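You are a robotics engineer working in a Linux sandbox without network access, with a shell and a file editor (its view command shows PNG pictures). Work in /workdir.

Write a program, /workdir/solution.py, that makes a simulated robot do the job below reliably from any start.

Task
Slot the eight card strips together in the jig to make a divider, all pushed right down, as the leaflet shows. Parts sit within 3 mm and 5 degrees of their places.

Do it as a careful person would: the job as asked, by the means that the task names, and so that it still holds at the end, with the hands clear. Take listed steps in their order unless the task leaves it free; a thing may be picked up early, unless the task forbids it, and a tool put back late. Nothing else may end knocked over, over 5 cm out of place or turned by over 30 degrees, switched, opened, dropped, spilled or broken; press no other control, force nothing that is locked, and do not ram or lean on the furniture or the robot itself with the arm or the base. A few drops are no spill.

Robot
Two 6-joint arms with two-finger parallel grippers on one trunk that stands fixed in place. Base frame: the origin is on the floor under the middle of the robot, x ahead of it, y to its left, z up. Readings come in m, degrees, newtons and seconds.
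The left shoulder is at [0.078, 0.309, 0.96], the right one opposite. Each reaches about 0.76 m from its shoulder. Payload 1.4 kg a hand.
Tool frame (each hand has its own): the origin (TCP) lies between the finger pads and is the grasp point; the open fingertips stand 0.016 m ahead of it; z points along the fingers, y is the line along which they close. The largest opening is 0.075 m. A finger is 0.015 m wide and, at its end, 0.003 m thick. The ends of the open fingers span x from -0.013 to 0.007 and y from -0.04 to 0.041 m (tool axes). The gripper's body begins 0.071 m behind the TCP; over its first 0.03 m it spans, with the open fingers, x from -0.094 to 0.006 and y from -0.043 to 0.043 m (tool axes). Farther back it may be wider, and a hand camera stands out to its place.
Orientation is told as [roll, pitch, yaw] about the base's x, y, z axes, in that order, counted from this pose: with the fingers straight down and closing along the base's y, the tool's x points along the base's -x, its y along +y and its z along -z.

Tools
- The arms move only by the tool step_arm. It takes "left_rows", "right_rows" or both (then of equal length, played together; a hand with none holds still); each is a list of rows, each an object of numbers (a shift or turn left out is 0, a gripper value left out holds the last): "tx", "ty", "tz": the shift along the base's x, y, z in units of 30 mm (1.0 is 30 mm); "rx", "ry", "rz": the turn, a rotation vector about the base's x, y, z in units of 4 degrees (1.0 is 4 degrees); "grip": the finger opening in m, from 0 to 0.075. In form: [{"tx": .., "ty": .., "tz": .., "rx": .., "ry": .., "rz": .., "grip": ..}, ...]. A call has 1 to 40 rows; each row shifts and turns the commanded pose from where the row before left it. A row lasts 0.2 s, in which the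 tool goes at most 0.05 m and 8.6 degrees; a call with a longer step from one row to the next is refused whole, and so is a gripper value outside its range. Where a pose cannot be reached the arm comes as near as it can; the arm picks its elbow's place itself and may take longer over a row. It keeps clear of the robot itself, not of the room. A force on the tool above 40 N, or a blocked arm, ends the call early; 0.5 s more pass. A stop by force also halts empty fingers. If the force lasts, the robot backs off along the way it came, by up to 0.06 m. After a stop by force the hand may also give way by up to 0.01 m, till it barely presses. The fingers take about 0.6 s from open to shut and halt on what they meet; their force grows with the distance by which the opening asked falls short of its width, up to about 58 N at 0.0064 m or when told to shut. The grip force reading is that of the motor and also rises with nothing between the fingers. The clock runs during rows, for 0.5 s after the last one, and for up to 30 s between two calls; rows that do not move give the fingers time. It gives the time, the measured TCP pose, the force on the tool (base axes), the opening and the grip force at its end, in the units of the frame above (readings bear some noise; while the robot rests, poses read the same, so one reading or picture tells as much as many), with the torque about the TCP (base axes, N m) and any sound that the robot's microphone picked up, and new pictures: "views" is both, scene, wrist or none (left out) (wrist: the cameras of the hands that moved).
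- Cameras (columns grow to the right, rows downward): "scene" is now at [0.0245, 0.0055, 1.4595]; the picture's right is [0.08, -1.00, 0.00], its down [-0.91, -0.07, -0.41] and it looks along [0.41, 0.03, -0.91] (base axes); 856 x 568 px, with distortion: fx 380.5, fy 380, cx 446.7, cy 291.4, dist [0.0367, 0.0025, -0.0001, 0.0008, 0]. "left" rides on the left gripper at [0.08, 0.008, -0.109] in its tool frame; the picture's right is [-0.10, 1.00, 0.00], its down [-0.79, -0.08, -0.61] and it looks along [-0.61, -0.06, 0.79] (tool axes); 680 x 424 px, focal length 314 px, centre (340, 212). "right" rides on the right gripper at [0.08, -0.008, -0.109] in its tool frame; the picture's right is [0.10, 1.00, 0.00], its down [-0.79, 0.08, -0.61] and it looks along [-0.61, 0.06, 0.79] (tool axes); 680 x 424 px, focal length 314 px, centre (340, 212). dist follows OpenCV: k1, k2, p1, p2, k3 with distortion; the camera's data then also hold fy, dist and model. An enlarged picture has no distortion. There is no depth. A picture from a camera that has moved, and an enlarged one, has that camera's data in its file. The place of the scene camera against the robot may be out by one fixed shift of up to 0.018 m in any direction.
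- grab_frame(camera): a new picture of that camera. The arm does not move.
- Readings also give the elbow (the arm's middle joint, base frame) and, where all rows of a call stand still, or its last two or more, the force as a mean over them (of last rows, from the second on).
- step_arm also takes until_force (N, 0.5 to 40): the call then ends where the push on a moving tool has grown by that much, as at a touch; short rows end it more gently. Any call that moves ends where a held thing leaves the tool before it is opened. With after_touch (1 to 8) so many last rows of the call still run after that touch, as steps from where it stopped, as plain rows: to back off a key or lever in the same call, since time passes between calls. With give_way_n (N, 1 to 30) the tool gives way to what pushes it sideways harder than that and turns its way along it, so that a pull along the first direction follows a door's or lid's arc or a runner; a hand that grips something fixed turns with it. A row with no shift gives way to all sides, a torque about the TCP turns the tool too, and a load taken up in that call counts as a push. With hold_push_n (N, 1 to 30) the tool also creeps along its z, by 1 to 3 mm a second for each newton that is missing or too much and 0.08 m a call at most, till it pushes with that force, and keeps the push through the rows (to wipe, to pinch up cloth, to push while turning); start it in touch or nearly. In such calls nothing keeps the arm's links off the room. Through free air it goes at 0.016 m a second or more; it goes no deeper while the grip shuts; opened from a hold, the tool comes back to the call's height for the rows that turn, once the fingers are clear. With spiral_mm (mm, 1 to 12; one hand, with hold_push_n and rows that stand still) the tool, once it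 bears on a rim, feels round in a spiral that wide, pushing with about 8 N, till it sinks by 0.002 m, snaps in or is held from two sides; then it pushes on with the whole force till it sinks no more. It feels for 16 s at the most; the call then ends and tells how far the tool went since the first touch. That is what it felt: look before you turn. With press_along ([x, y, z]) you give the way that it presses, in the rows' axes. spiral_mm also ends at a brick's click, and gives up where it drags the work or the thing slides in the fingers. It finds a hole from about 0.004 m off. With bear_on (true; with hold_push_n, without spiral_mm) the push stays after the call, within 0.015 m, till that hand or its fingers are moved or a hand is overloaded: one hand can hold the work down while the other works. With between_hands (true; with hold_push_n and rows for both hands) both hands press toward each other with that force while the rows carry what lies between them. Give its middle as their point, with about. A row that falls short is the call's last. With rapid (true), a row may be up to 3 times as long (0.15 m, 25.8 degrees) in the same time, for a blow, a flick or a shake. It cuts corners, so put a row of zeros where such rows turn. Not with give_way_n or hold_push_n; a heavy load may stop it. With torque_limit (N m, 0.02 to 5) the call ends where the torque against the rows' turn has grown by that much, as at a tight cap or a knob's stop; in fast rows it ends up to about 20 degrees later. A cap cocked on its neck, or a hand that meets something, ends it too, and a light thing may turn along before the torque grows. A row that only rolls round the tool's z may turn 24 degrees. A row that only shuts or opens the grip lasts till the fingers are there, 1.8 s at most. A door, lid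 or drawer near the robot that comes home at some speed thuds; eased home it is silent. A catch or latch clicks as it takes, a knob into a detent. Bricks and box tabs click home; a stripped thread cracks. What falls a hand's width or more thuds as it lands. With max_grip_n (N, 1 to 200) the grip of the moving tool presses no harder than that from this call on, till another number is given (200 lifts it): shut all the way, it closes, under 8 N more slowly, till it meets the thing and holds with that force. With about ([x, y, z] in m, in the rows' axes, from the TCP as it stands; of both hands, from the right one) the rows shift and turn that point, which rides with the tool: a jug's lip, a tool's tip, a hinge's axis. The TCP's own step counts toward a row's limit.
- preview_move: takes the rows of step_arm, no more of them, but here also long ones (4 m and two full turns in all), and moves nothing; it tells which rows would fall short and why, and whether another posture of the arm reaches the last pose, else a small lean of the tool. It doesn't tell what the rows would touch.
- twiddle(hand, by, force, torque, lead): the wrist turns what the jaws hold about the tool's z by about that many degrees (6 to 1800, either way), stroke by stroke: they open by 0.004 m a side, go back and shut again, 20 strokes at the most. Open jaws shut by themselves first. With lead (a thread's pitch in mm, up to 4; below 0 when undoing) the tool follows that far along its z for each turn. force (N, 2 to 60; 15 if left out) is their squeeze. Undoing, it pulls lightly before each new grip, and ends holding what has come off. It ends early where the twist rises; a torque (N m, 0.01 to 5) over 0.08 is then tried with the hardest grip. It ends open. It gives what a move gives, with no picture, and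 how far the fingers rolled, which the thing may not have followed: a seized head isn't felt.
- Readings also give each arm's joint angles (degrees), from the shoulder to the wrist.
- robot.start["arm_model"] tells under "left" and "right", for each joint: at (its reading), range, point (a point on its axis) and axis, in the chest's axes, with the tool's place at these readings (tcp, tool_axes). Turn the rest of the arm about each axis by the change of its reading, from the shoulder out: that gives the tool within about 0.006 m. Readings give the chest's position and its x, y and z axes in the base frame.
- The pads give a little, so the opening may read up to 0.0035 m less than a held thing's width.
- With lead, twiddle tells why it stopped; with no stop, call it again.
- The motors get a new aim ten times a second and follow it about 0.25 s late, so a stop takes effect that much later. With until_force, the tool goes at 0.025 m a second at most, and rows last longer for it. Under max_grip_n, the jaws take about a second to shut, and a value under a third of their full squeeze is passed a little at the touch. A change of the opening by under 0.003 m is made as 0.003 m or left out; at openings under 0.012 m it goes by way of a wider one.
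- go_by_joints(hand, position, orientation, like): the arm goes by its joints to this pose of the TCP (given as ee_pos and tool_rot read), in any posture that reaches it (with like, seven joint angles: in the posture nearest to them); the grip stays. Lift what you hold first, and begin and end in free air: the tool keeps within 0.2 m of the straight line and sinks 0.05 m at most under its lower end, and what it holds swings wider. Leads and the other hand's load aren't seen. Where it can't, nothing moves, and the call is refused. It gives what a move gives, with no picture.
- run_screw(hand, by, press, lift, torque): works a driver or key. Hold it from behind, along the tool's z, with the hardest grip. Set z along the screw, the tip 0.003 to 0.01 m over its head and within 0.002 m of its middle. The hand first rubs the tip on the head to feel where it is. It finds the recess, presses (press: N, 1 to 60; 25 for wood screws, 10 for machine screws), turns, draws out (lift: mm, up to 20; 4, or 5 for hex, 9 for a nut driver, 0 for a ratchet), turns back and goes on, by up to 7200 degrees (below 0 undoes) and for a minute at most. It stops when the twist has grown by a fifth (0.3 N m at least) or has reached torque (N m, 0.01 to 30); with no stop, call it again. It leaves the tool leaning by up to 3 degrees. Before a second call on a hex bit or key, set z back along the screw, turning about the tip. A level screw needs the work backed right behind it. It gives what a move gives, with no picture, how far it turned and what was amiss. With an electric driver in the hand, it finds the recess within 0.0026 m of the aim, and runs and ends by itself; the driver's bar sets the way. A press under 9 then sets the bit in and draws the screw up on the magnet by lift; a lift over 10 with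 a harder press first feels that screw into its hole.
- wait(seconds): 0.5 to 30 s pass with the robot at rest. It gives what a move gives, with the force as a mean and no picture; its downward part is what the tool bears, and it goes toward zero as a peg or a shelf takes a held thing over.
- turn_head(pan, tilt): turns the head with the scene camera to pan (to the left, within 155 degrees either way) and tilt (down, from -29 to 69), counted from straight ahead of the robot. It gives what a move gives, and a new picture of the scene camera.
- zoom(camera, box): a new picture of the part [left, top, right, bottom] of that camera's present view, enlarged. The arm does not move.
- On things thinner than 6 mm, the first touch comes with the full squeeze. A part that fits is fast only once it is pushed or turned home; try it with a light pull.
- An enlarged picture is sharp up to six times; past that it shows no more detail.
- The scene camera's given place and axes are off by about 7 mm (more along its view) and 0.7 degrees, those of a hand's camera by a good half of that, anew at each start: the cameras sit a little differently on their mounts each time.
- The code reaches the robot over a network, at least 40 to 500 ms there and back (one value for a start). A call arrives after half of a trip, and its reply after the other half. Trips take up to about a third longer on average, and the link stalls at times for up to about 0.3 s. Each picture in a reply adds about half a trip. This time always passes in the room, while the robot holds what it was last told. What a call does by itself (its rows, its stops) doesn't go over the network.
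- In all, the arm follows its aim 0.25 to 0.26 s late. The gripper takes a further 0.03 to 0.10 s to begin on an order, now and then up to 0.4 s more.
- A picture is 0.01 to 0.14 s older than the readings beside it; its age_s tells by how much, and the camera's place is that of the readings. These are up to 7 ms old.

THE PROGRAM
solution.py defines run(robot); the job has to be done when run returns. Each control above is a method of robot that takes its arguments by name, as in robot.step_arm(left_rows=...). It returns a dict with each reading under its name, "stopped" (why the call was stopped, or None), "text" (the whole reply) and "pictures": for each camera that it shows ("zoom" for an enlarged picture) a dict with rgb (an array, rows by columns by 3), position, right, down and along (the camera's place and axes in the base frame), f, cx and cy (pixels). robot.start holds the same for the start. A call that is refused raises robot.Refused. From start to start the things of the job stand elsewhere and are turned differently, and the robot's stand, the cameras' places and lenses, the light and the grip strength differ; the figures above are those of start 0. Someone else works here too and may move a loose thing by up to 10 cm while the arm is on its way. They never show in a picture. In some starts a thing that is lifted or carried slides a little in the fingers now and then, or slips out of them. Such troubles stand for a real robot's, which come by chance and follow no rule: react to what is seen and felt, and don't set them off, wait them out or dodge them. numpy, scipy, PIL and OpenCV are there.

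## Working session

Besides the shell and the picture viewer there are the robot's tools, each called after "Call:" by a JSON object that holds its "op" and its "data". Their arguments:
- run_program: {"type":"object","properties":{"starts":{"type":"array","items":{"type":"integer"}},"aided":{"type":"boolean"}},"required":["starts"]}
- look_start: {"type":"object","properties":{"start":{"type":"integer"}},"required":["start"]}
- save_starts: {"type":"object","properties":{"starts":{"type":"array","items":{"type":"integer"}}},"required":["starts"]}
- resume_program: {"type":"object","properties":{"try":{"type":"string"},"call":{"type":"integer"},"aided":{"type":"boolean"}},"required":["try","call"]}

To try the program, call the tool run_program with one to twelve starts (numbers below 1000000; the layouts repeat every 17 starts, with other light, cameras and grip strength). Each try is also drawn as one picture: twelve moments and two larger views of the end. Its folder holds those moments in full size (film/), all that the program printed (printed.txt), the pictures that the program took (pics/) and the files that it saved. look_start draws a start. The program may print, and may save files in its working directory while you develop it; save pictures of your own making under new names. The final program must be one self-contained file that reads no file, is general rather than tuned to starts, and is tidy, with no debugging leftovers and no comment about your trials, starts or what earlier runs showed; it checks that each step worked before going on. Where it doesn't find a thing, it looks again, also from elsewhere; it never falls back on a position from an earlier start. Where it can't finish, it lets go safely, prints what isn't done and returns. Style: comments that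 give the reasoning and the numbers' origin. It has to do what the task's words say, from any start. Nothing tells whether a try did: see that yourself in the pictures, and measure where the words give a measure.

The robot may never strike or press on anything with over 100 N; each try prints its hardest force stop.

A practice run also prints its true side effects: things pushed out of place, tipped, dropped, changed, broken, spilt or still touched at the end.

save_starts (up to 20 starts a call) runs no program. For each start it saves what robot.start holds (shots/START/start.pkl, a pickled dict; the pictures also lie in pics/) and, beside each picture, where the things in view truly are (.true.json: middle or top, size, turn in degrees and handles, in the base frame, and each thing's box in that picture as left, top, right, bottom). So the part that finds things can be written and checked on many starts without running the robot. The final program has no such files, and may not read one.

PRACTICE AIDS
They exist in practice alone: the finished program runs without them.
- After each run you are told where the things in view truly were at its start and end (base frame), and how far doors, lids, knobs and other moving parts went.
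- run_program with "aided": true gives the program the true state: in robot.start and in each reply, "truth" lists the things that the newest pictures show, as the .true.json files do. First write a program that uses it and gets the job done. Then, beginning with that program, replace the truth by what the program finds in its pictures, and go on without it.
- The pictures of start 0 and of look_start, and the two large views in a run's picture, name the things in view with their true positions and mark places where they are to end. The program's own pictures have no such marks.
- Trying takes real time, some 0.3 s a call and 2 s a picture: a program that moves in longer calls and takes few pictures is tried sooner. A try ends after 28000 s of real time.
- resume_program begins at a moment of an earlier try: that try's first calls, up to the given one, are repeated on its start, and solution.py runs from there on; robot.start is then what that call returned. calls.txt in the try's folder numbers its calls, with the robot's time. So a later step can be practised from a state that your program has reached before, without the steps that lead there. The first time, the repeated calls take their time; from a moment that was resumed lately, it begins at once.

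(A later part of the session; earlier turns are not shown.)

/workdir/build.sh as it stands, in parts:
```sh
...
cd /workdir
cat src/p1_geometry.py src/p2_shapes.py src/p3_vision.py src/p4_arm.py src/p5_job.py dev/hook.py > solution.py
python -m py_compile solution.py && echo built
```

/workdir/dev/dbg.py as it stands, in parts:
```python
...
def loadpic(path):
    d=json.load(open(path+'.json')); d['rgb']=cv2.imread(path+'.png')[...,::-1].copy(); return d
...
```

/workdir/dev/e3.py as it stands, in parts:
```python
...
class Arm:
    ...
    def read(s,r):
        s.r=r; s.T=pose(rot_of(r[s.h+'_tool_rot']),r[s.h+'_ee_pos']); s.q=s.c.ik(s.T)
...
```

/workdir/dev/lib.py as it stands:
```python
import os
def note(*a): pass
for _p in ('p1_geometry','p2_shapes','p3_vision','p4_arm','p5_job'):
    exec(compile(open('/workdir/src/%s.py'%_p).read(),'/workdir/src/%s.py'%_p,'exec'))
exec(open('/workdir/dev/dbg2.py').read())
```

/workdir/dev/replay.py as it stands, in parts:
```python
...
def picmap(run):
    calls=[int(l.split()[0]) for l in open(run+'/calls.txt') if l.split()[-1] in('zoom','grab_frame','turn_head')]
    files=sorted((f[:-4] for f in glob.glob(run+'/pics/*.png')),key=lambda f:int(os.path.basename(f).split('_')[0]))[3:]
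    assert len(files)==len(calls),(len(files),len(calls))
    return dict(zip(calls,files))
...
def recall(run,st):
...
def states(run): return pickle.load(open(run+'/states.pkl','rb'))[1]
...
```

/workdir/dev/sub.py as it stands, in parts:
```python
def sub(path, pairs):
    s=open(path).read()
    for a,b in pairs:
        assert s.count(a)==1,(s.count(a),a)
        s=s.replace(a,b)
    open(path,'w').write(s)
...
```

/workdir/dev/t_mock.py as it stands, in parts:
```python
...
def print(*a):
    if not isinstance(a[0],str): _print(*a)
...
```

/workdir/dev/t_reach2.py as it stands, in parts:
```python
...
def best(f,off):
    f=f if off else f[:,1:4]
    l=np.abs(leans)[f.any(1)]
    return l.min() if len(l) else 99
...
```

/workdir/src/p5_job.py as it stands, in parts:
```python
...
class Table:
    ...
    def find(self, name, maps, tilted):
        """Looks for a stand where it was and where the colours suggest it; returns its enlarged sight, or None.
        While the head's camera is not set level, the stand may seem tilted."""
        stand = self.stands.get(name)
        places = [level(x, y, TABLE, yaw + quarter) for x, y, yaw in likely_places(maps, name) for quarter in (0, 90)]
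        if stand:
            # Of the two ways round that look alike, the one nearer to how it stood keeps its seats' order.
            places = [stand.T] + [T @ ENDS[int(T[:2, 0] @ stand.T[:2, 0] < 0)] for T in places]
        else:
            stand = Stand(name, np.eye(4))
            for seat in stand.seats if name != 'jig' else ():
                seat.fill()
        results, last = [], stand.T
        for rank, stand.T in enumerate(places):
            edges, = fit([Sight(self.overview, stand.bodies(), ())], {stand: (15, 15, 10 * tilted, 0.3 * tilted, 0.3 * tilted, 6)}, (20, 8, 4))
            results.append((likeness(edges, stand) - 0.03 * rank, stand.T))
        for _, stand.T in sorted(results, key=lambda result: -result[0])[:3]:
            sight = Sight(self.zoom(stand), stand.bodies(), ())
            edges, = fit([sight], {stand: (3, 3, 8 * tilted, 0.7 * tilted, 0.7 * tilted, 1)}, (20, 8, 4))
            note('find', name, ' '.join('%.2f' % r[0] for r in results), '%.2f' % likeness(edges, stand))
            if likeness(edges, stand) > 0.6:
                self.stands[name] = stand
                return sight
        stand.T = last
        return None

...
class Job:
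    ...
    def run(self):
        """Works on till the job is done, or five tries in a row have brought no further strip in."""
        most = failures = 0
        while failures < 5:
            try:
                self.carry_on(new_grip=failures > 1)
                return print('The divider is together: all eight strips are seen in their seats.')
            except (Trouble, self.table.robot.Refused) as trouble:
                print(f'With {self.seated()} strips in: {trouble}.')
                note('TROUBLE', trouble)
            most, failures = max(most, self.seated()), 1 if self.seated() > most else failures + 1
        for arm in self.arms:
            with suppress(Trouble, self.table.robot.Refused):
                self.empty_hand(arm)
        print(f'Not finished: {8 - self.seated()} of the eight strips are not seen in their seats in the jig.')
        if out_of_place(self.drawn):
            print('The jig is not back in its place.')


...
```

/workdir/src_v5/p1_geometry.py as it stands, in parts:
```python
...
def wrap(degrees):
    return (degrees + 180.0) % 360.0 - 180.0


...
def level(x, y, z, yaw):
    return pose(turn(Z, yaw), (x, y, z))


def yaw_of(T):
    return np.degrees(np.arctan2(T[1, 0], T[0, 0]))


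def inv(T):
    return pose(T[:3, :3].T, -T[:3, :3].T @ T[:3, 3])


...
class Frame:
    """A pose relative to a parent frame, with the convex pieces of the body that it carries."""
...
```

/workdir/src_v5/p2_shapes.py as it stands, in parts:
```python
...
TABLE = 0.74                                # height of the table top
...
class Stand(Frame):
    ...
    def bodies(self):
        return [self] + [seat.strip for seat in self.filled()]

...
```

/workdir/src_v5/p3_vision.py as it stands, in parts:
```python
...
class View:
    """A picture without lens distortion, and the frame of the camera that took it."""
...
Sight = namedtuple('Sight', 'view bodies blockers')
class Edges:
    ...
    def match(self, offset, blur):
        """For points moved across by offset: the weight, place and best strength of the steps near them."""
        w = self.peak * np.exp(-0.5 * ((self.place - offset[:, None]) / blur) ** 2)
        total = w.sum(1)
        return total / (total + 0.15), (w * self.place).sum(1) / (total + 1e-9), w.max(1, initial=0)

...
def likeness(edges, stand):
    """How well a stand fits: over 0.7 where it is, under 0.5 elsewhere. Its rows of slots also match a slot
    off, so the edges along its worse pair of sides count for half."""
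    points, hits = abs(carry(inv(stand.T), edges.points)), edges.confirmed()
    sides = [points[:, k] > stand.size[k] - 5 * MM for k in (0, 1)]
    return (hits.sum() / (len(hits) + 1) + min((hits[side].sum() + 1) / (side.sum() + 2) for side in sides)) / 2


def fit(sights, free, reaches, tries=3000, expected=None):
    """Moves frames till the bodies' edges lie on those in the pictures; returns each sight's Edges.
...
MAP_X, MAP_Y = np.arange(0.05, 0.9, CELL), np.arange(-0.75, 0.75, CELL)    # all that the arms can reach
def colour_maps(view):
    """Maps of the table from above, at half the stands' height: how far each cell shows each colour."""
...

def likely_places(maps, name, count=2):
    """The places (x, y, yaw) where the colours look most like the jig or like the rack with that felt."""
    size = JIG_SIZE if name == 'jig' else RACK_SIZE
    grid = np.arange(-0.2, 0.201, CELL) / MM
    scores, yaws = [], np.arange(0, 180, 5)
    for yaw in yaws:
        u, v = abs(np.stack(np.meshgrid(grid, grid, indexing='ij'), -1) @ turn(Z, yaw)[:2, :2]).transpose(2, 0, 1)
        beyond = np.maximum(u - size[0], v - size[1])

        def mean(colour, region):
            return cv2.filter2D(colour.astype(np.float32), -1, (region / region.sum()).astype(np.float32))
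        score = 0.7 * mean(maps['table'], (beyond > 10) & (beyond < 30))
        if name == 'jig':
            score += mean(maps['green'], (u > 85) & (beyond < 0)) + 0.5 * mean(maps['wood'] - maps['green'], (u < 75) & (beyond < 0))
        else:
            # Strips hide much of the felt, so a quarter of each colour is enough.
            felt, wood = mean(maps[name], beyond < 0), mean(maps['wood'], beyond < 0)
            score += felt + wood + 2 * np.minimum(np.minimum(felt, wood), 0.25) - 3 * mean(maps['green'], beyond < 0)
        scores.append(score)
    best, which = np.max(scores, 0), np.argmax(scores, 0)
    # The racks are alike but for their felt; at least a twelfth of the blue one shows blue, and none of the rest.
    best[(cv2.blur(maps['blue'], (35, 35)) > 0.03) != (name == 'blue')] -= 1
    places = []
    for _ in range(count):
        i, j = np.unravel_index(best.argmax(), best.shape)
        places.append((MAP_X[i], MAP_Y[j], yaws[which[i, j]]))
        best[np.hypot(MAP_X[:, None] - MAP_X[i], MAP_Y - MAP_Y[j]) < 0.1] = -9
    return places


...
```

Call:
{"op": "run_program", "data": {"starts": [84,87,89,90,91,92]}}

```text
start 84: the program ran to its end; ended at 1078 s after 616 calls; force stops 0; side effects: none; picture: runs/023_start84/film.png
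truly, at the start (base frame, m): divider jig middle [0.555, -0.089, 0.763], turned -21.0 degrees; divider strip middle [0.526, 0.275, 0.777], turned 4.0 degrees; divider strip middle [0.529, 0.231, 0.777], turned 4.0 degrees; divider strip middle [0.532, 0.187, 0.777], turned 4.0 degrees; divider strip middle [0.536, 0.143, 0.777], turned 4.0 degrees; divider strip middle [0.587, -0.298, 0.777], turned -11.0 degrees; divider strip middle [0.578, -0.341, 0.777], turned -11.0 degrees; divider strip middle [0.569, -0.385, 0.777], turned -11.0 degrees; divider strip middle [0.561, -0.428, 0.777], turned -11.0 degrees; blue strip rack middle [0.531, 0.209, 0.754], turned -86.0 degrees
truly, at the end (base frame, m): divider jig middle [0.523, -0.092, 0.763], turned -43.0 degrees; divider strip middle [0.579, -0.031, 0.786], turned -42.0 degrees; divider strip middle [0.541, -0.071, 0.786], turned -42.0 degrees; divider strip middle [0.504, -0.112, 0.786], turned -42.0 degrees; divider strip middle [0.467, -0.152, 0.786], turned -42.0 degrees; divider strip middle [0.462, -0.036, 0.786], turned 48.0 degrees; divider strip middle [0.503, -0.073, 0.786], turned 48.0 degrees; divider strip middle [0.543, -0.11, 0.786], turned 48.0 degrees; divider strip middle [0.584, -0.147, 0.786], turned 48.0 degrees; grey strip rack middle [0.574, -0.363, 0.754], turned -101.0 degrees; blue strip rack middle [0.531, 0.208, 0.754], turned -86.0 degrees
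With 2 strips in: the blue stand is not where it was.
With 2 strips in: the jig stand is not where it was.
With 3 strips in: the jig stand is not where it was.
With 4 strips in: the jig stand is not where it was.
With 5 strips in: the grey stand is not where it was.
With 6 strips in: the jig stand is not where it was.
With 7 strips in: the grey stand is not where it was.
The divider is together: all eight strips are seen in their seats.
real 1902 s, cpu 126, calls 616, robot time 1075

start 87: the program ran to its end; ended at 928 s after 540 calls; force stops 0; side effects: none; picture: runs/023_start87/film.png
truly, at the start (base frame, m): divider jig middle [0.393, -0.027, 0.763], turned 91.0 degrees; divider strip middle [0.359, 0.28, 0.777], turned 5.0 degrees; divider strip middle [0.363, 0.236, 0.777], turned 5.0 degrees; divider strip middle [0.366, 0.192, 0.777], turned 5.0 degrees; divider strip middle [0.37, 0.148, 0.777], turned 5.0 degrees; divider strip middle [0.398, -0.284, 0.777], turned -26.0 degrees; divider strip middle [0.378, -0.323, 0.777], turned -26.0 degrees; divider strip middle [0.359, -0.363, 0.777], turned -26.0 degrees; divider strip middle [0.34, -0.402, 0.777], turned -26.0 degrees; blue strip rack middle [0.365, 0.214, 0.754], turned -85.0 degrees; grey strip rack middle [0.369, -0.343, 0.754], turned -116.0 degrees; divider leaflet middle [0.654, 0.021, 0.873], turned -89.0 degrees
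truly, at the end (base frame, m): divider jig middle [0.393, -0.027, 0.763], turned 91.0 degrees; divider strip middle [0.475, -0.026, 0.786], turned -89.0 degrees; divider strip middle [0.42, -0.027, 0.786], turned -89.0 degrees; divider strip middle [0.365, -0.028, 0.786], turned -89.0 degrees; divider strip middle [0.31, -0.029, 0.786], turned -89.0 degrees; divider strip middle [0.394, -0.11, 0.786], turned 1.0 degrees; divider strip middle [0.394, -0.055, 0.786], turned 1.0 degrees; divider strip middle [0.393, 0.0, 0.786], turned 1.0 degrees; divider strip middle [0.392, 0.055, 0.786], turned 1.0 degrees; grey strip rack middle [0.37, -0.342, 0.754], turned -115.0 degrees; blue strip rack middle [0.365, 0.213, 0.754], turned -85.0 degrees
With 0 strips in: the jig stand is not where it was.
With 0 strips in: the jig stand is not where it was.
With 5 strips in: the jig stand is not where it was.
With 5 strips in: the jig stand is not where it was.
With 6 strips in: the jig stand is not where it was.
With 7 strips in: the jig stand is not where it was.
With 7 strips in: the jig stand is not where it was.
The divider is together: all eight strips are seen in their seats.
real 1817 s, cpu 113, calls 540, robot time 926

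start 89: the program ran to its end; ended at 803 s after 460 calls; force stops 0; side effects: none; picture: runs/023_start89/film.png
truly, at the start (base frame, m): divider jig middle [0.498, 0.002, 0.763], turned 75.0 degrees; divider strip middle [0.453, 0.356, 0.777], turned 31.0 degrees; divider strip middle [0.476, 0.318, 0.777], turned 31.0 degrees; divider strip middle [0.499, 0.28, 0.777], turned 31.0 degrees; divider strip middle [0.521, 0.243, 0.777], turned 31.0 degrees; divider strip middle [0.463, -0.198, 0.777], turned -1.0 degrees; divider strip middle [0.463, -0.242, 0.777], turned -1.0 degrees; divider strip middle [0.462, -0.286, 0.777], turned -1.0 degrees; divider strip middle [0.462, -0.33, 0.777], turned -1.0 degrees; grey strip rack middle [0.462, -0.264, 0.754], turned -91.0 degrees; blue strip rack middle [0.487, 0.299, 0.754], turned -59.0 degrees
truly, at the end (base frame, m): divider jig middle [0.47, 0.014, 0.763], turned 79.0 degrees; divider strip middle [0.552, -0.002, 0.786], turned -101.0 degrees; divider strip middle [0.498, 0.009, 0.786], turned -101.0 degrees; divider strip middle [0.444, 0.019, 0.786], turned -101.0 degrees; divider strip middle [0.39, 0.03, 0.786], turned -101.0 degrees; divider strip middle [0.455, -0.067, 0.786], turned -11.0 degrees; divider strip middle [0.466, -0.013, 0.786], turned -11.0 degrees; divider strip middle [0.486, 0.095, 0.786], turned -11.0 degrees; divider strip middle [0.476, 0.041, 0.786], turned -11.0 degrees; grey strip rack middle [0.462, -0.263, 0.754], turned -91.0 degrees; blue strip rack middle [0.488, 0.299, 0.754], turned -59.0 degrees
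With 6 strips in: the grey stand is not where it was.
With 8 strips in: the jig stand is not where it was.
The divider is together: all eight strips are seen in their seats.
real 1672 s, cpu 99, calls 460, robot time 800

start 90: the program ran to its end; ended at 401 s after 198 calls; force stops 0; side effects: none; picture: runs/023_start90/film.png
truly, at the start (base frame, m): divider jig middle [0.369, -0.027, 0.763], turned -88.0 degrees; divider strip middle [0.494, 0.318, 0.777], turned -11.0 degrees; divider strip middle [0.486, 0.275, 0.777], turned -11.0 degrees; divider strip middle [0.477, 0.232, 0.777], turned -11.0 degrees; divider strip middle [0.469, 0.189, 0.777], turned -11.0 degrees; divider strip middle [0.487, -0.257, 0.777], turned 9.0 degrees; divider strip middle [0.494, -0.301, 0.777], turned 9.0 degrees; divider strip middle [0.501, -0.344, 0.777], turned 9.0 degrees; divider strip middle [0.508, -0.388, 0.777], turned 9.0 degrees; blue strip rack middle [0.482, 0.253, 0.754], turned -101.0 degrees; grey strip rack middle [0.497, -0.322, 0.754], turned -81.0 degrees
truly, at the end (base frame, m): divider jig middle [0.369, -0.027, 0.763], turned -87.0 degrees; divider strip middle [0.494, 0.318, 0.777], turned -11.0 degrees; divider strip middle [0.486, 0.275, 0.777], turned -11.0 degrees; divider strip middle [0.452, -0.024, 0.786], turned -87.0 degrees; divider strip middle [0.478, 0.232, 0.777], turned -11.0 degrees; divider strip middle [0.487, -0.257, 0.777], turned 9.0 degrees; divider strip middle [0.494, -0.301, 0.777], turned 9.0 degrees; divider strip middle [0.501, -0.344, 0.777], turned 9.0 degrees; divider strip middle [0.508, -0.388, 0.777], turned 9.0 degrees; grey strip rack middle [0.497, -0.322, 0.754], turned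 -81.0 degrees; blue strip rack middle [0.482, 0.253, 0.754], turned -101.0 degrees
With 1 strips in: the blue stand is not where it was.
With 1 strips in: the jig stand is not where it was.
With 1 strips in: the blue stand is not where it was.
With 1 strips in: the jig stand is not where it was.
With 1 strips in: the blue stand is not where it was.
Not finished: 7 of the eight strips are not seen in their seats in the jig.
real 695 s, cpu 47, calls 198, robot time 400

start 91: the program ran to its end; ended at 637 s after 386 calls; force stops 0; side effects: none; picture: runs/023_start91/film.png
truly, at the start (base frame, m): divider jig middle [0.4, -0.067, 0.763], turned -20.0 degrees; divider strip middle [0.384, 0.278, 0.777], turned -3.0 degrees; divider strip middle [0.381, 0.234, 0.777], turned -3.0 degrees; divider strip middle [0.379, 0.19, 0.777], turned -3.0 degrees; divider strip middle [0.377, 0.146, 0.777], turned -3.0 degrees; divider strip middle [0.417, -0.273, 0.777], turned -8.0 degrees; divider strip middle [0.411, -0.316, 0.777], turned -8.0 degrees; divider strip middle [0.405, -0.36, 0.777], turned -8.0 degrees; divider strip middle [0.399, -0.403, 0.777], turned -8.0 degrees; grey strip rack middle [0.408, -0.338, 0.754], turned -98.0 degrees; blue strip rack middle [0.38, 0.212, 0.754], turned -93.0 degrees
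truly, at the end (base frame, m): divider jig middle [0.4, -0.067, 0.763], turned -20.0 degrees; divider strip middle [0.372, -0.145, 0.786], turned -20.0 degrees; divider strip middle [0.391, -0.093, 0.786], turned -20.0 degrees; divider strip middle [0.41, -0.042, 0.786], turned -20.0 degrees; divider strip middle [0.429, 0.01, 0.786], turned -20.0 degrees; divider strip middle [0.323, -0.04, 0.786], turned 70.0 degrees; divider strip middle [0.426, -0.077, 0.786], turned 70.0 degrees; divider strip middle [0.478, -0.096, 0.786], turned 70.0 degrees; divider strip middle [0.374, -0.058, 0.786], turned 70.0 degrees; grey strip rack middle [0.409, -0.338, 0.754], turned -98.0 degrees; blue strip rack middle [0.38, 0.211, 0.754], turned -93.0 degrees
With 4 strips in: the jig stand is not where it was.
The divider is together: all eight strips are seen in their seats.
real 1217 s, cpu 69, calls 386, robot time 634

start 92: the program ran to its end; ended at 1036 s after 559 calls; force stops 0; side effects: none; picture: runs/023_start92/film.png
truly, at the start (base frame, m): divider jig middle [0.509, 0.102, 0.763], turned 78.0 degrees; divider strip middle [0.52, 0.421, 0.777], turned 2.0 degrees; divider strip middle [0.522, 0.377, 0.777], turned 2.0 degrees; divider strip middle [0.524, 0.333, 0.777], turned 2.0 degrees; divider strip middle [0.526, 0.289, 0.777], turned 2.0 degrees; divider strip middle [0.552, -0.112, 0.777], turned 14.0 degrees; divider strip middle [0.562, -0.154, 0.777], turned 14.0 degrees; divider strip middle [0.573, -0.197, 0.777], turned 14.0 degrees; divider strip middle [0.583, -0.24, 0.777], turned 14.0 degrees; blue strip rack middle [0.523, 0.355, 0.754], turned -88.0 degrees; large taped parcel middle [0.35, -0.83, 0.829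], turned -2.0 degrees; grey strip rack middle [0.567, -0.176, 0.754], turned -76.0 degrees
truly, at the end (base frame, m): divider jig middle [0.5, 0.092, 0.763], turned 92.0 degrees; divider strip middle [0.418, 0.09, 0.786], turned -88.0 degrees; divider strip middle [0.528, 0.092, 0.786], turned -88.0 degrees; divider strip middle [0.583, 0.094, 0.786], turned -88.0 degrees; divider strip middle [0.473, 0.091, 0.786], turned -88.0 degrees; divider strip middle [0.503, 0.009, 0.786], turned 1.0 degrees; divider strip middle [0.502, 0.064, 0.786], turned 1.0 degrees; divider strip middle [0.498, 0.174, 0.786], turned 1.0 degrees; divider strip middle [0.5, 0.119, 0.786], turned 1.0 degrees; blue strip rack middle [0.523, 0.355, 0.754], turned -88.0 degrees; large taped parcel middle [0.35, -0.83, 0.829], turned -2.0 degrees
With 0 strips in: the blue stand is not where it was.
With 1 strips in: the jig stand is not where it was.
With 1 strips in: the jig stand is not where it was.
With 1 strips in: the blue stand is not where it was.
With 4 strips in: the grey stand is not where it was.
With 7 strips in: the jig stand is not where it was.
The divider is together: all eight strips are seen in their seats.
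real 1938 s, cpu 127, calls 559, robot time 1032
```

```bash
cd /workdir && grep "CORRUPT\|TROUBLE" runs/023_start90/log.txt | cut -c1-80; for r in 84 87 89 91 92; do echo -n "$r: "; grep -o "CORRUPT\|TROUBLE" runs/023_start$r/log.txt | cut -c1 | tr -d '\n'; echo; done; python dev/stats.py 023 | tail -8; grep -n "note(" src/*.py | wc -l
```

```text
[61 128] CORRUPT blue [0.0,44.0] 0
[65 136] TROUBLE the blue stand is not where it was
[91 189] CORRUPT jig [55.0,0.0] 0
[95 195] TROUBLE the jig stand is not where it was
[100 203] CORRUPT blue [-55.0,0.0] 0
[104 217] TROUBLE the blue stand is not where it was
[152 306] CORRUPT jig [8.7,52.0] 8
[156 312] TROUBLE the jig stand is not where it was
[193 387] CORRUPT blue [46.2,-5.0] -8
[197 393] TROUBLE the blue stand is not where it was
84: CCTCTCTCTCTCTCT
87: CTCTCTCTCTCTCT
89: CTCT
91: CT
92: CTCTCTCTCTCT
hand 0.78/87/31 0.78/87/38 0.78/87/46 0.79/87/63 0.79/87/71 0.79/87/87 0.79/89/14
head 0.7/92/63 0.74/84/94 0.75/92/56 0.75/92/58 0.76/92/55 0.76/92/59 0.76/92/61
released 0.81/87 0.82/87 0.85/87 0.85/92 0.86/84 0.87/84 0.87/84
rise -0.9/89 -0.5/84 -0.4/87 -0.0/84 -0.0/84 -0.0/84 -0.0/84
entry miss -2.3/92 -2.0/91 -1.7/92 -1.6/84 -1.6/84 -1.5/87 -1.5/90
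pushed -3.3/84 -3.1/91 -2.8/91 -2.8/91 -2.5/84 -2.1/84 -2.0/89
find 0.05/84 0.06/84 0.07/84 0.13/84 0.14/84 0.16/84 0.71/92
census [231  27  40  11   9   0   4   0   8 278]
25
```

```bash
cd /workdir && grep "find\|survey\|CORRUPT" runs/023_start84/log.txt | cut -c1-130 | grep -B3 -A8 " 0\.[01][0-9]$" | head -40
```

```text
[543 959] CORRUPT grey [-3.1,-79.1] -12
[551 975] find jig 0.59 0.56 0.25 0.10 -0.00 0.80
[552 975] find blue 0.79 0.76 0.29 0.08 0.04 0.97
[553 975] find grey 0.17 0.10 0.04 0.08 -0.00 0.14
[554 975] find grey 0.17 0.10 0.04 0.08 -0.00 0.06
[555 975] find grey 0.17 0.10 0.04 0.08 -0.00 0.13
[557 980] find jig 0.60 0.57 0.21 0.14 0.15 0.79
[558 980] find blue 0.77 0.74 0.30 0.07 0.13 0.98
[559 980] find grey 0.15 0.08 0.08 0.01 0.08 0.16
[560 980] find grey 0.15 0.08 0.08 0.01 0.08 0.07
[561 980] find grey 0.15 0.08 0.08 0.01 0.08 0.05
[563 985] find jig 0.62 0.58 0.26 0.20 0.14 0.80
[564 985] find blue 0.81 0.78 0.31 0.06 0.03 0.98
[565 985] find grey 0.19 0.76 0.33 -0.03 -0.08 0.95
[565 985] survey jig [509.3,-67.7] 137.7 0.90; blue [516.1,232.5] 4.4 0.96; grey [561.4,-338.8] 168.9 0.96;
[614 1075] find jig 0.60 0.57 0.30 0.17 0.15 0.78
[615 1075] find blue 0.82 0.79 0.27 0.05 0.04 0.98
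[616 1075] find grey 0.77 0.05 -0.03 0.01 0.02 0.97
[616 1075] survey jig [509.3,-67.7] 137.8 0.90; blue [516.1,232.5] 4.4 0.96; grey [561.3,-338.9] 168.9 0.97;
```

```bash
cd /workdir && cat > dev/t_empty.py <<'EOF'
exec(open('/workdir/dev/replay.py').read())
for run in sys.argv[1:]:
    st=states(run)[-1]; pm=picmap(run); call=sorted(pm)[-4]; pic=loadpic(pm[call])
    v=View(pic,Frame(st['head'])); maps=colour_maps(v); out=[]
    for name in ('jig','blue','grey'):
        T=st['stands'][name][0]; P=likely_places(maps,name,6)
        r=[i for i,p in enumerate(P) if np.hypot(p[0]-T[0,3],p[1]-T[1,3])<0.03]
        out.append('%s:%s'%(name[0],r[0] if r else 'X'))
        if not r or r[0]>1: out.append(str(np.round([p[:2] for p in P[:3]],2).tolist()))
    print(run[5:8],run[-2:],*out,end=' | ',flush=True)
EOF
export OMP_NUM_THREADS=1; python dev/t_empty.py runs/021_start* runs/023_start8[479] runs/023_start9[12] runs/019_start*
```

```text
021 70 j:0 b:0 g:1 | 021 71 j:0 b:0 g:4 [[0.36, -0.75], [0.8, 0.62], [0.41, 0.74]] | 021 72 j:0 b:0 g:2 [[0.38, -0.75], [0.78, 0.6], [0.44, -0.27]] | 021 73 j:0 b:0 g:X [[0.37, -0.75], [0.42, 0.74], [0.17, -0.74]] | 021 74 j:0 b:0 g:X [[0.78, 0.5], [0.39, 0.66], [0.42, -0.08]] | 021 75 j:0 b:0 g:0 | 021 76 j:0 b:0 g:2 [[0.39, -0.75], [0.43, 0.74], [0.48, -0.28]] | 021 77 j:0 b:0 g:0 | 021 80 j:0 b:0 g:5 [[0.49, 0.7], [0.86, 0.52], [0.45, 0.6]] | 021 81 j:0 b:0 g:X [[0.35, -0.75], [0.77, 0.63], [0.87, 0.65]] | 021 82 j:0 b:0 g:X [[0.49, 0.72], [0.46, 0.62], [0.86, 0.5]] | 021 99 j:0 b:0 g:4 [[0.49, 0.7], [0.87, 0.52], [0.45, 0.61]] | 023 84 j:0 b:0 g:3 [[0.84, 0.54], [0.22, -0.47], [0.84, 0.64]] | 023 87 j:0 b:0 g:1 | 023 89 j:0 b:0 g:X [[0.37, -0.74], [0.43, 0.74], [0.81, 0.59]] | 023 91 j:0 b:0 g:1 | 023 92 j:0 b:0 g:0 | 019 51 j:0 b:0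 g:4 [[0.82, 0.51], [0.47, 0.71], [0.41, 0.63]] | 019 52 j:0 b:0 g:3 [[0.41, 0.74], [0.78, 0.57], [0.38, 0.59]] | 019 55 j:0 b:0 g:1 | 019 58 j:0 b:0 g:0 | 019 59 j:0 b:0 g:0 | 019 60 j:0 b:0 g:0 | 019 61 j:0 b:0 g:1 | 019 62 j:0 b:0 g:1 | 019 63 j:0 b:0 g:3 [[0.5, 0.71], [0.46, 0.62], [0.85, 0.51]] | 019 65 j:X [[0.65, -0.73], [0.61, -0.63], [0.23, -0.57]] b:X [[0.46, 0.74], [0.43, 0.64], [0.36, 0.73]] g:X [[0.59, -0.15], [0.68, -0.2], [0.86, -0.27]] | 019 66 j:0 b:0 g:0 | 019 67 j:0 b:0 g:3 [[0.5, 0.69], [0.86, 0.51], [0.45, 0.6]] | 
```

```bash
cd /workdir && python - <<'EOF'
exec(open('dev/sub.py').read())
sub('src/p3_vision.py',[
('''def likely_places(maps, name, count=2):
    """The places (x, y, yaw) where the colours look most like the jig or like the rack with that felt."""
''','''def likely_places(maps, name, last=None):
    """The two places (x, y, yaw) where the colours look most like the jig or like the rack with that felt,
    after two within 12 cm of its last pose: an emptied rack is less like itself than some furniture is."""
'''),
('''    places = []
    for _ in range(count):
        i, j = np.unravel_index(best.argmax(), best.shape)
        places.append((MAP_X[i], MAP_Y[j], yaws[which[i, j]]))
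        best[np.hypot(MAP_X[:, None] - MAP_X[i], MAP_Y - MAP_Y[j]) < 0.1] = -9
    return places
''','''
    def within(radius, x, y):
        return np.hypot(MAP_X[:, None] - x, MAP_Y - y) < radius
    places = []
    for region in ([] if last is None else [within(0.12, *last[:2, 3])] * 2) + [True] * 2:
        i, j = np.unravel_index(np.where(region, best, -9).argmax(), best.shape)
        places.append((MAP_X[i], MAP_Y[j], yaws[which[i, j]]))
        best[within(0.1, MAP_X[i], MAP_Y[j])] = -8
    return places
''')])
sub('src/p5_job.py',[("likely_places(maps, name) for quarter in (0, 90)]","likely_places(maps, name, stand and stand.T) for quarter in (0, 90)]")])
EOF
./build.sh; cat > dev/t_empty.py <<'EOF'
exec(open('/workdir/dev/replay.py').read())
rng=np.random.default_rng(1); bad=0; n=0
for run in sys.argv[1:]:
    st=states(run)[-1]; pm=picmap(run); call=sorted(pm)[-4]; pic=loadpic(pm[call])
    tb,*_=recall(run,st); tb.overview=v=View(pic,tb.head); maps=colour_maps(v); out=[]
    for name in ('jig','blue','grey'):
        stand=tb.stands[name]; T=stand.T; a=rng.uniform(0,6.3)
        last=T@level(0.1*np.cos(a),0.1*np.sin(a),0,rng.uniform(-15,15)); res=[]
        places=[last]+[level(x,y,TABLE,yaw+q) for x,y,yaw in likely_places(maps,name,last) for q in (0,90)]
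        for rank,stand.T in enumerate(places):
            e,=fit([Sight(v,stand.bodies(),())],{stand:(15,15,0,0,0,6)},(20,8,4)); res.append((likeness(e,stand)-0.03*rank,np.linalg.norm((stand.T-T)[:2,3])<0.005 and abs(wrap(2*(yaw_of(stand.T)-yaw_of(T))))<6))
        ok=[r[1] for r in sorted(res,reverse=True)[:3]]; n+=1
        if not ok[0]: print(run[5:],name,ok,np.round([r[0] for r in res],2),np.round((inv(T)@places[1])[:2,3],3),round(wrap(yaw_of(places[1])-yaw_of(T)))); bad+=1
print(bad,'of',n)
EOF
export OMP_NUM_THREADS=1; (python dev/t_empty.py runs/021_start* > /tmp/a.txt 2>&1 &); python dev/t_empty.py runs/023_start8[479] runs/023_start9[12] runs/019_start5* runs/019_start6[0-367]; sleep 5; cat /tmp/a.txt
```

```text
built
023_start89 jig [np.False_, np.False_, np.False_] [ 0.26  0.83  0.38  0.12  0.05  0.22  0.17  0.02 -0.06] [0. 0.] 3
019_start55 jig [np.False_, np.False_, np.False_] [ 0.18  0.86  0.2   0.3   0.16  0.15  0.02  0.05 -0.1 ] [0.   0.01] 3
019_start59 jig [np.False_, np.False_, np.False_] [ 0.25  0.88  0.26  0.17  0.05 -0.02  0.    0.01 -0.08] [ 0.   -0.01] -5
3 of 48
021_start72 jig [np.False_, np.False_, np.False_] [ 0.13  0.74  0.26  0.11  0.07  0.22  0.09 -0.02 -0.05] [0. 0.] 3
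021_start99 jig [np.False_, np.False_, np.False_] [ 0.34  0.77  0.39  0.25  0.1  -0.   -0.03 -0.   -0.08] [ 0. -0.] 0
2 of 36
```

```bash
cd /workdir && python - <<'EOF'
exec(open('dev/sub.py').read())
sub('src/p5_job.py',[("or five tries in a row have","or eight tries in a row have"),("while failures < 5:","while failures < 8:")])
EOF
cat > dev/make_final.py <<'EOF'
import re
text=''.join(open('/workdir/src/'+n).read() for n in ('p1_geometry.py','p2_shapes.py','p3_vision.py','p4_arm.py','p5_job.py'))
text=''.join(l for l in text.splitlines(True) if not re.match(r'\s*note\(',l)).rstrip()+'\n'
open('/workdir/solution.py','w').write(text)
EOF
python dev/make_final.py && python -m py_compile solution.py && wc solution.py; grep -n "note\b\|open(\|truth\|dev/\|pickle\|import" solution.py; python -m pyflakes solution.py 2>&1 | head; python -m pycodestyle --max-line-length=140 solution.py 2>&1 | head; awk '{ if (length($0)>125) n++; if (length($0)>m) m=length($0)} END {print n, m}' solution.py
python - <<'EOF'
import ast,re,collections
src=open('/workdir/solution.py').read(); tree=ast.parse(src)
names=collections.Counter(re.findall(r'[A-Za-z_]\w*',src))
for n in ast.walk(tree):
    if isinstance(n,(ast.FunctionDef,ast.ClassDef)) and names[n.name]<2 and n.name!='run': print('unused def',n.name)
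    if isinstance(n,ast.FunctionDef):
        st={x.id for x in ast.walk(n) if isinstance(x,ast.Name) and isinstance(x.ctx,ast.Store)}|{a.arg for a in n.args.args}
        ld={x.id for x in ast.walk(n) if isinstance(x,ast.Name) and isinstance(x.ctx,ast.Load)}
        if st-ld-{'_','self'}: print('unused in',n.name,st-ld-{'_','self'})
for n in tree.body:
    if isinstance(n,ast.Assign):
        for x in ast.walk(n.targets[0]):
            if isinstance(x,ast.Name) and names[x.id]<2: print('unused const',x.id)
attrs=collections.Counter((x.attr,type(x.ctx).__name__) for x in ast.walk(tree) if isinstance(x,ast.Attribute))
print('stored never read:',[a for a,c in attrs if c=='Store' and (a,'Load') not in attrs])
EOF
grep -n -B3 -A1 "^# -----" solution.py | grep -v "^--" | awk 'NR<=0'; cat -s solution.py | wc -l
```

```text
 1469  9808 74816 solution.py
10:from collections import namedtuple
11:from contextlib import suppress
12:from itertools import product
14:import cv2
15:import numpy as np
16:from scipy.ndimage import gaussian_filter1d
17:from scipy.spatial.transform import Rotation
python3.13: No module named pyflakes
python3.13: No module named pycodestyle
22 143
stored never read: ['force']
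1398
```

```bash
cd /workdir && for f in src/p*.py; do awk -v f=$(basename $f .py | cut -c1-2) 'length($0)>120 && $0 !~ /^ *note\(/ {print f":"NR": "$0}' $f; done
```

```text
p2:55:         pieces += [prism(tooth, 0, 86.4 * s, 95.8 * s, 'green') for tooth in comb(SLOTS, 1.7, 103.7, PLATE, TEETH_TOP, (2.1, 4.4))]
p2:64:         pieces += [prism(tooth, 0, middle - 8.2, middle + 8.2, 'wood') for tooth in comb(RACK_SLOTS, 1.8, 88, 7, RACK_TOP, (1.9, 5.9))]
p2:78:     cuts = [(12.4, -2.8, 2.1), (2, -15.2, 4.2), (-10, -25.1, 5.9), (-24, -36.2, 11.1), (-44, -44, 19.7), (-54, -52, 23.5)]
p2:132:             self.seats = [Seat(self, LOWER, level(0, s * MM, PLATE * MM, 0), RAIL_TOP - PLATE, TEETH_TOP - PLATE) for s in SLOTS]
p2:133:             self.seats += [Seat(self, UPPER, level(s * MM, 0, PLATE * MM, 90), HEIGHT, HEIGHT, HEIGHT - SLOT_DEPTH) for s in SLOTS]
p3:111:         either = apart & np.array([isinstance(b, Strip) for b in self.bodies])[owner] & (np.linalg.norm(hue(step), axis=1) < 0.15)
p3:160:         gradient = np.c_[self.across, -(self.across * p[:, :2]).sum(1) / p[:, 2]] * (self.view.f / p[:, 2:]) @ C[:3, :3].T
p3:163:             share = np.array([frame in b.chain() for b in self.bodies], float)[self.owner] - (frame in self.view.camera.chain())
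p3:303:             score += mean(maps['green'], (u > 85) & (beyond < 0)) + 0.5 * mean(maps['wood'] - maps['green'], (u < 75) & (beyond < 0))
p4:126:         slopes = np.c_[np.array([difference(here, self.true_pose(self.q + 0.1 * e)) / 0.1 for e in np.eye(6)]).T, np.eye(6, 3)]
p4:144:         bodies = [Frame(np.eye(4), self.tool, [box(-90, 6, -42, 42, -95, -58, 'finger'), box(-72, -16, -28, 28, -190, -95, 'finger'),
p4:147:         # Each link: its ends, how far it arches over the first and stands out beyond the second, and its half thickness (mm).
p4:149:         for a, b, arch, beyond, r in ((shoulder, elbow, 0, 42, 42), (elbow, wrist, 80, 60, 28), (wrist, hand, 0, 20, 26)):
p4:163:         n = int(max(1, np.ceil(np.linalg.norm(d[:3]) / step), np.ceil(np.degrees(np.linalg.norm(d[3:])) * 0.005 / step)))
p5:48: JIG_MOVES = np.array([(r * np.cos(a), r * np.sin(a), yaw) for r in (0.018, 0.036, 0.056, 0.076) for a in np.radians(range(0, 360, 20))
p5:123:         places = [level(x, y, TABLE, yaw + quarter) for x, y, yaw in likely_places(maps, name, stand and stand.T) for quarter in (0, 90)]
p5:133:             edges, = fit([Sight(self.overview, stand.bodies(), ())], {stand: (15, 15, 10 * tilted, 0.3 * tilted, 0.3 * tilted, 6)}, (20, 8, 4))
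p5:150:         righting = shift(*middle[:2], TABLE) @ twist(np.r_[0, 0, 0, np.cross(normal * np.sign(normal[2]), Z)]) @ shift(*-middle)
p5:154:         fit(sights, {self.head: (3, 3, 3, 0.3, 0.3, 0.3), **{s: (3, 3, 0, 0, 0, 0.5) for s in self.stands.values()}}, (12, 8, 4), 0)
p5:178:         free = {stand: STAND_DOUBT, arm.tool: None, **dict.fromkeys(seated, seated_doubt(stand)), **dict.fromkeys(held, HELD_DOUBT)}
p5:196:             share, jump = tally(edges[:1], *stand.bodies())[0], np.linalg.norm((best[arm.tool] - start[arm.tool])[:3, 3])
p5:347:             raise Trouble(f'the {arm.name} fingers shut to {arm.opening / MM:.1f} mm on something {width / MM:.1f} mm thick')
p5:403:         tools = np.array([arm.within_reach(over @ level(0, 0, 0, slant) @ end @ inv(arm.held.T)) for end in ENDS for slant in slants])
p5:404:         costs = strain(arm, tools, 0) + np.linalg.norm(tools[:, :3, 3] - over[:3, 3], axis=1) / 0.03 + np.tile(abs(slants), 2) / 8
p5:472:         costs = [transfer_costs(self.arm(kind), sources, seat, jig_poses).min((-1, -2, -3)) for seat in self.empty_seats(kind) if sources]
p5:495:             return front <= corners[:, 0].min() and corners[:, 0].max() < back and not any(overlap(corners, r) for r in racks)
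p5:496:         return np.array([np.zeros(3)] + [m for m in JIG_MOVES - self.drawn if all(is_free(outline(m * part)) for part in (1, 0.6, 0.3))])
p5:548:             lag = np.clip(difference(arm.tool.T, goal) * [1, 1, 0, 0, 0, 1], *np.outer((-1, 1), (0.015, 0.015, 1, 1, 1, 0.08)))
```

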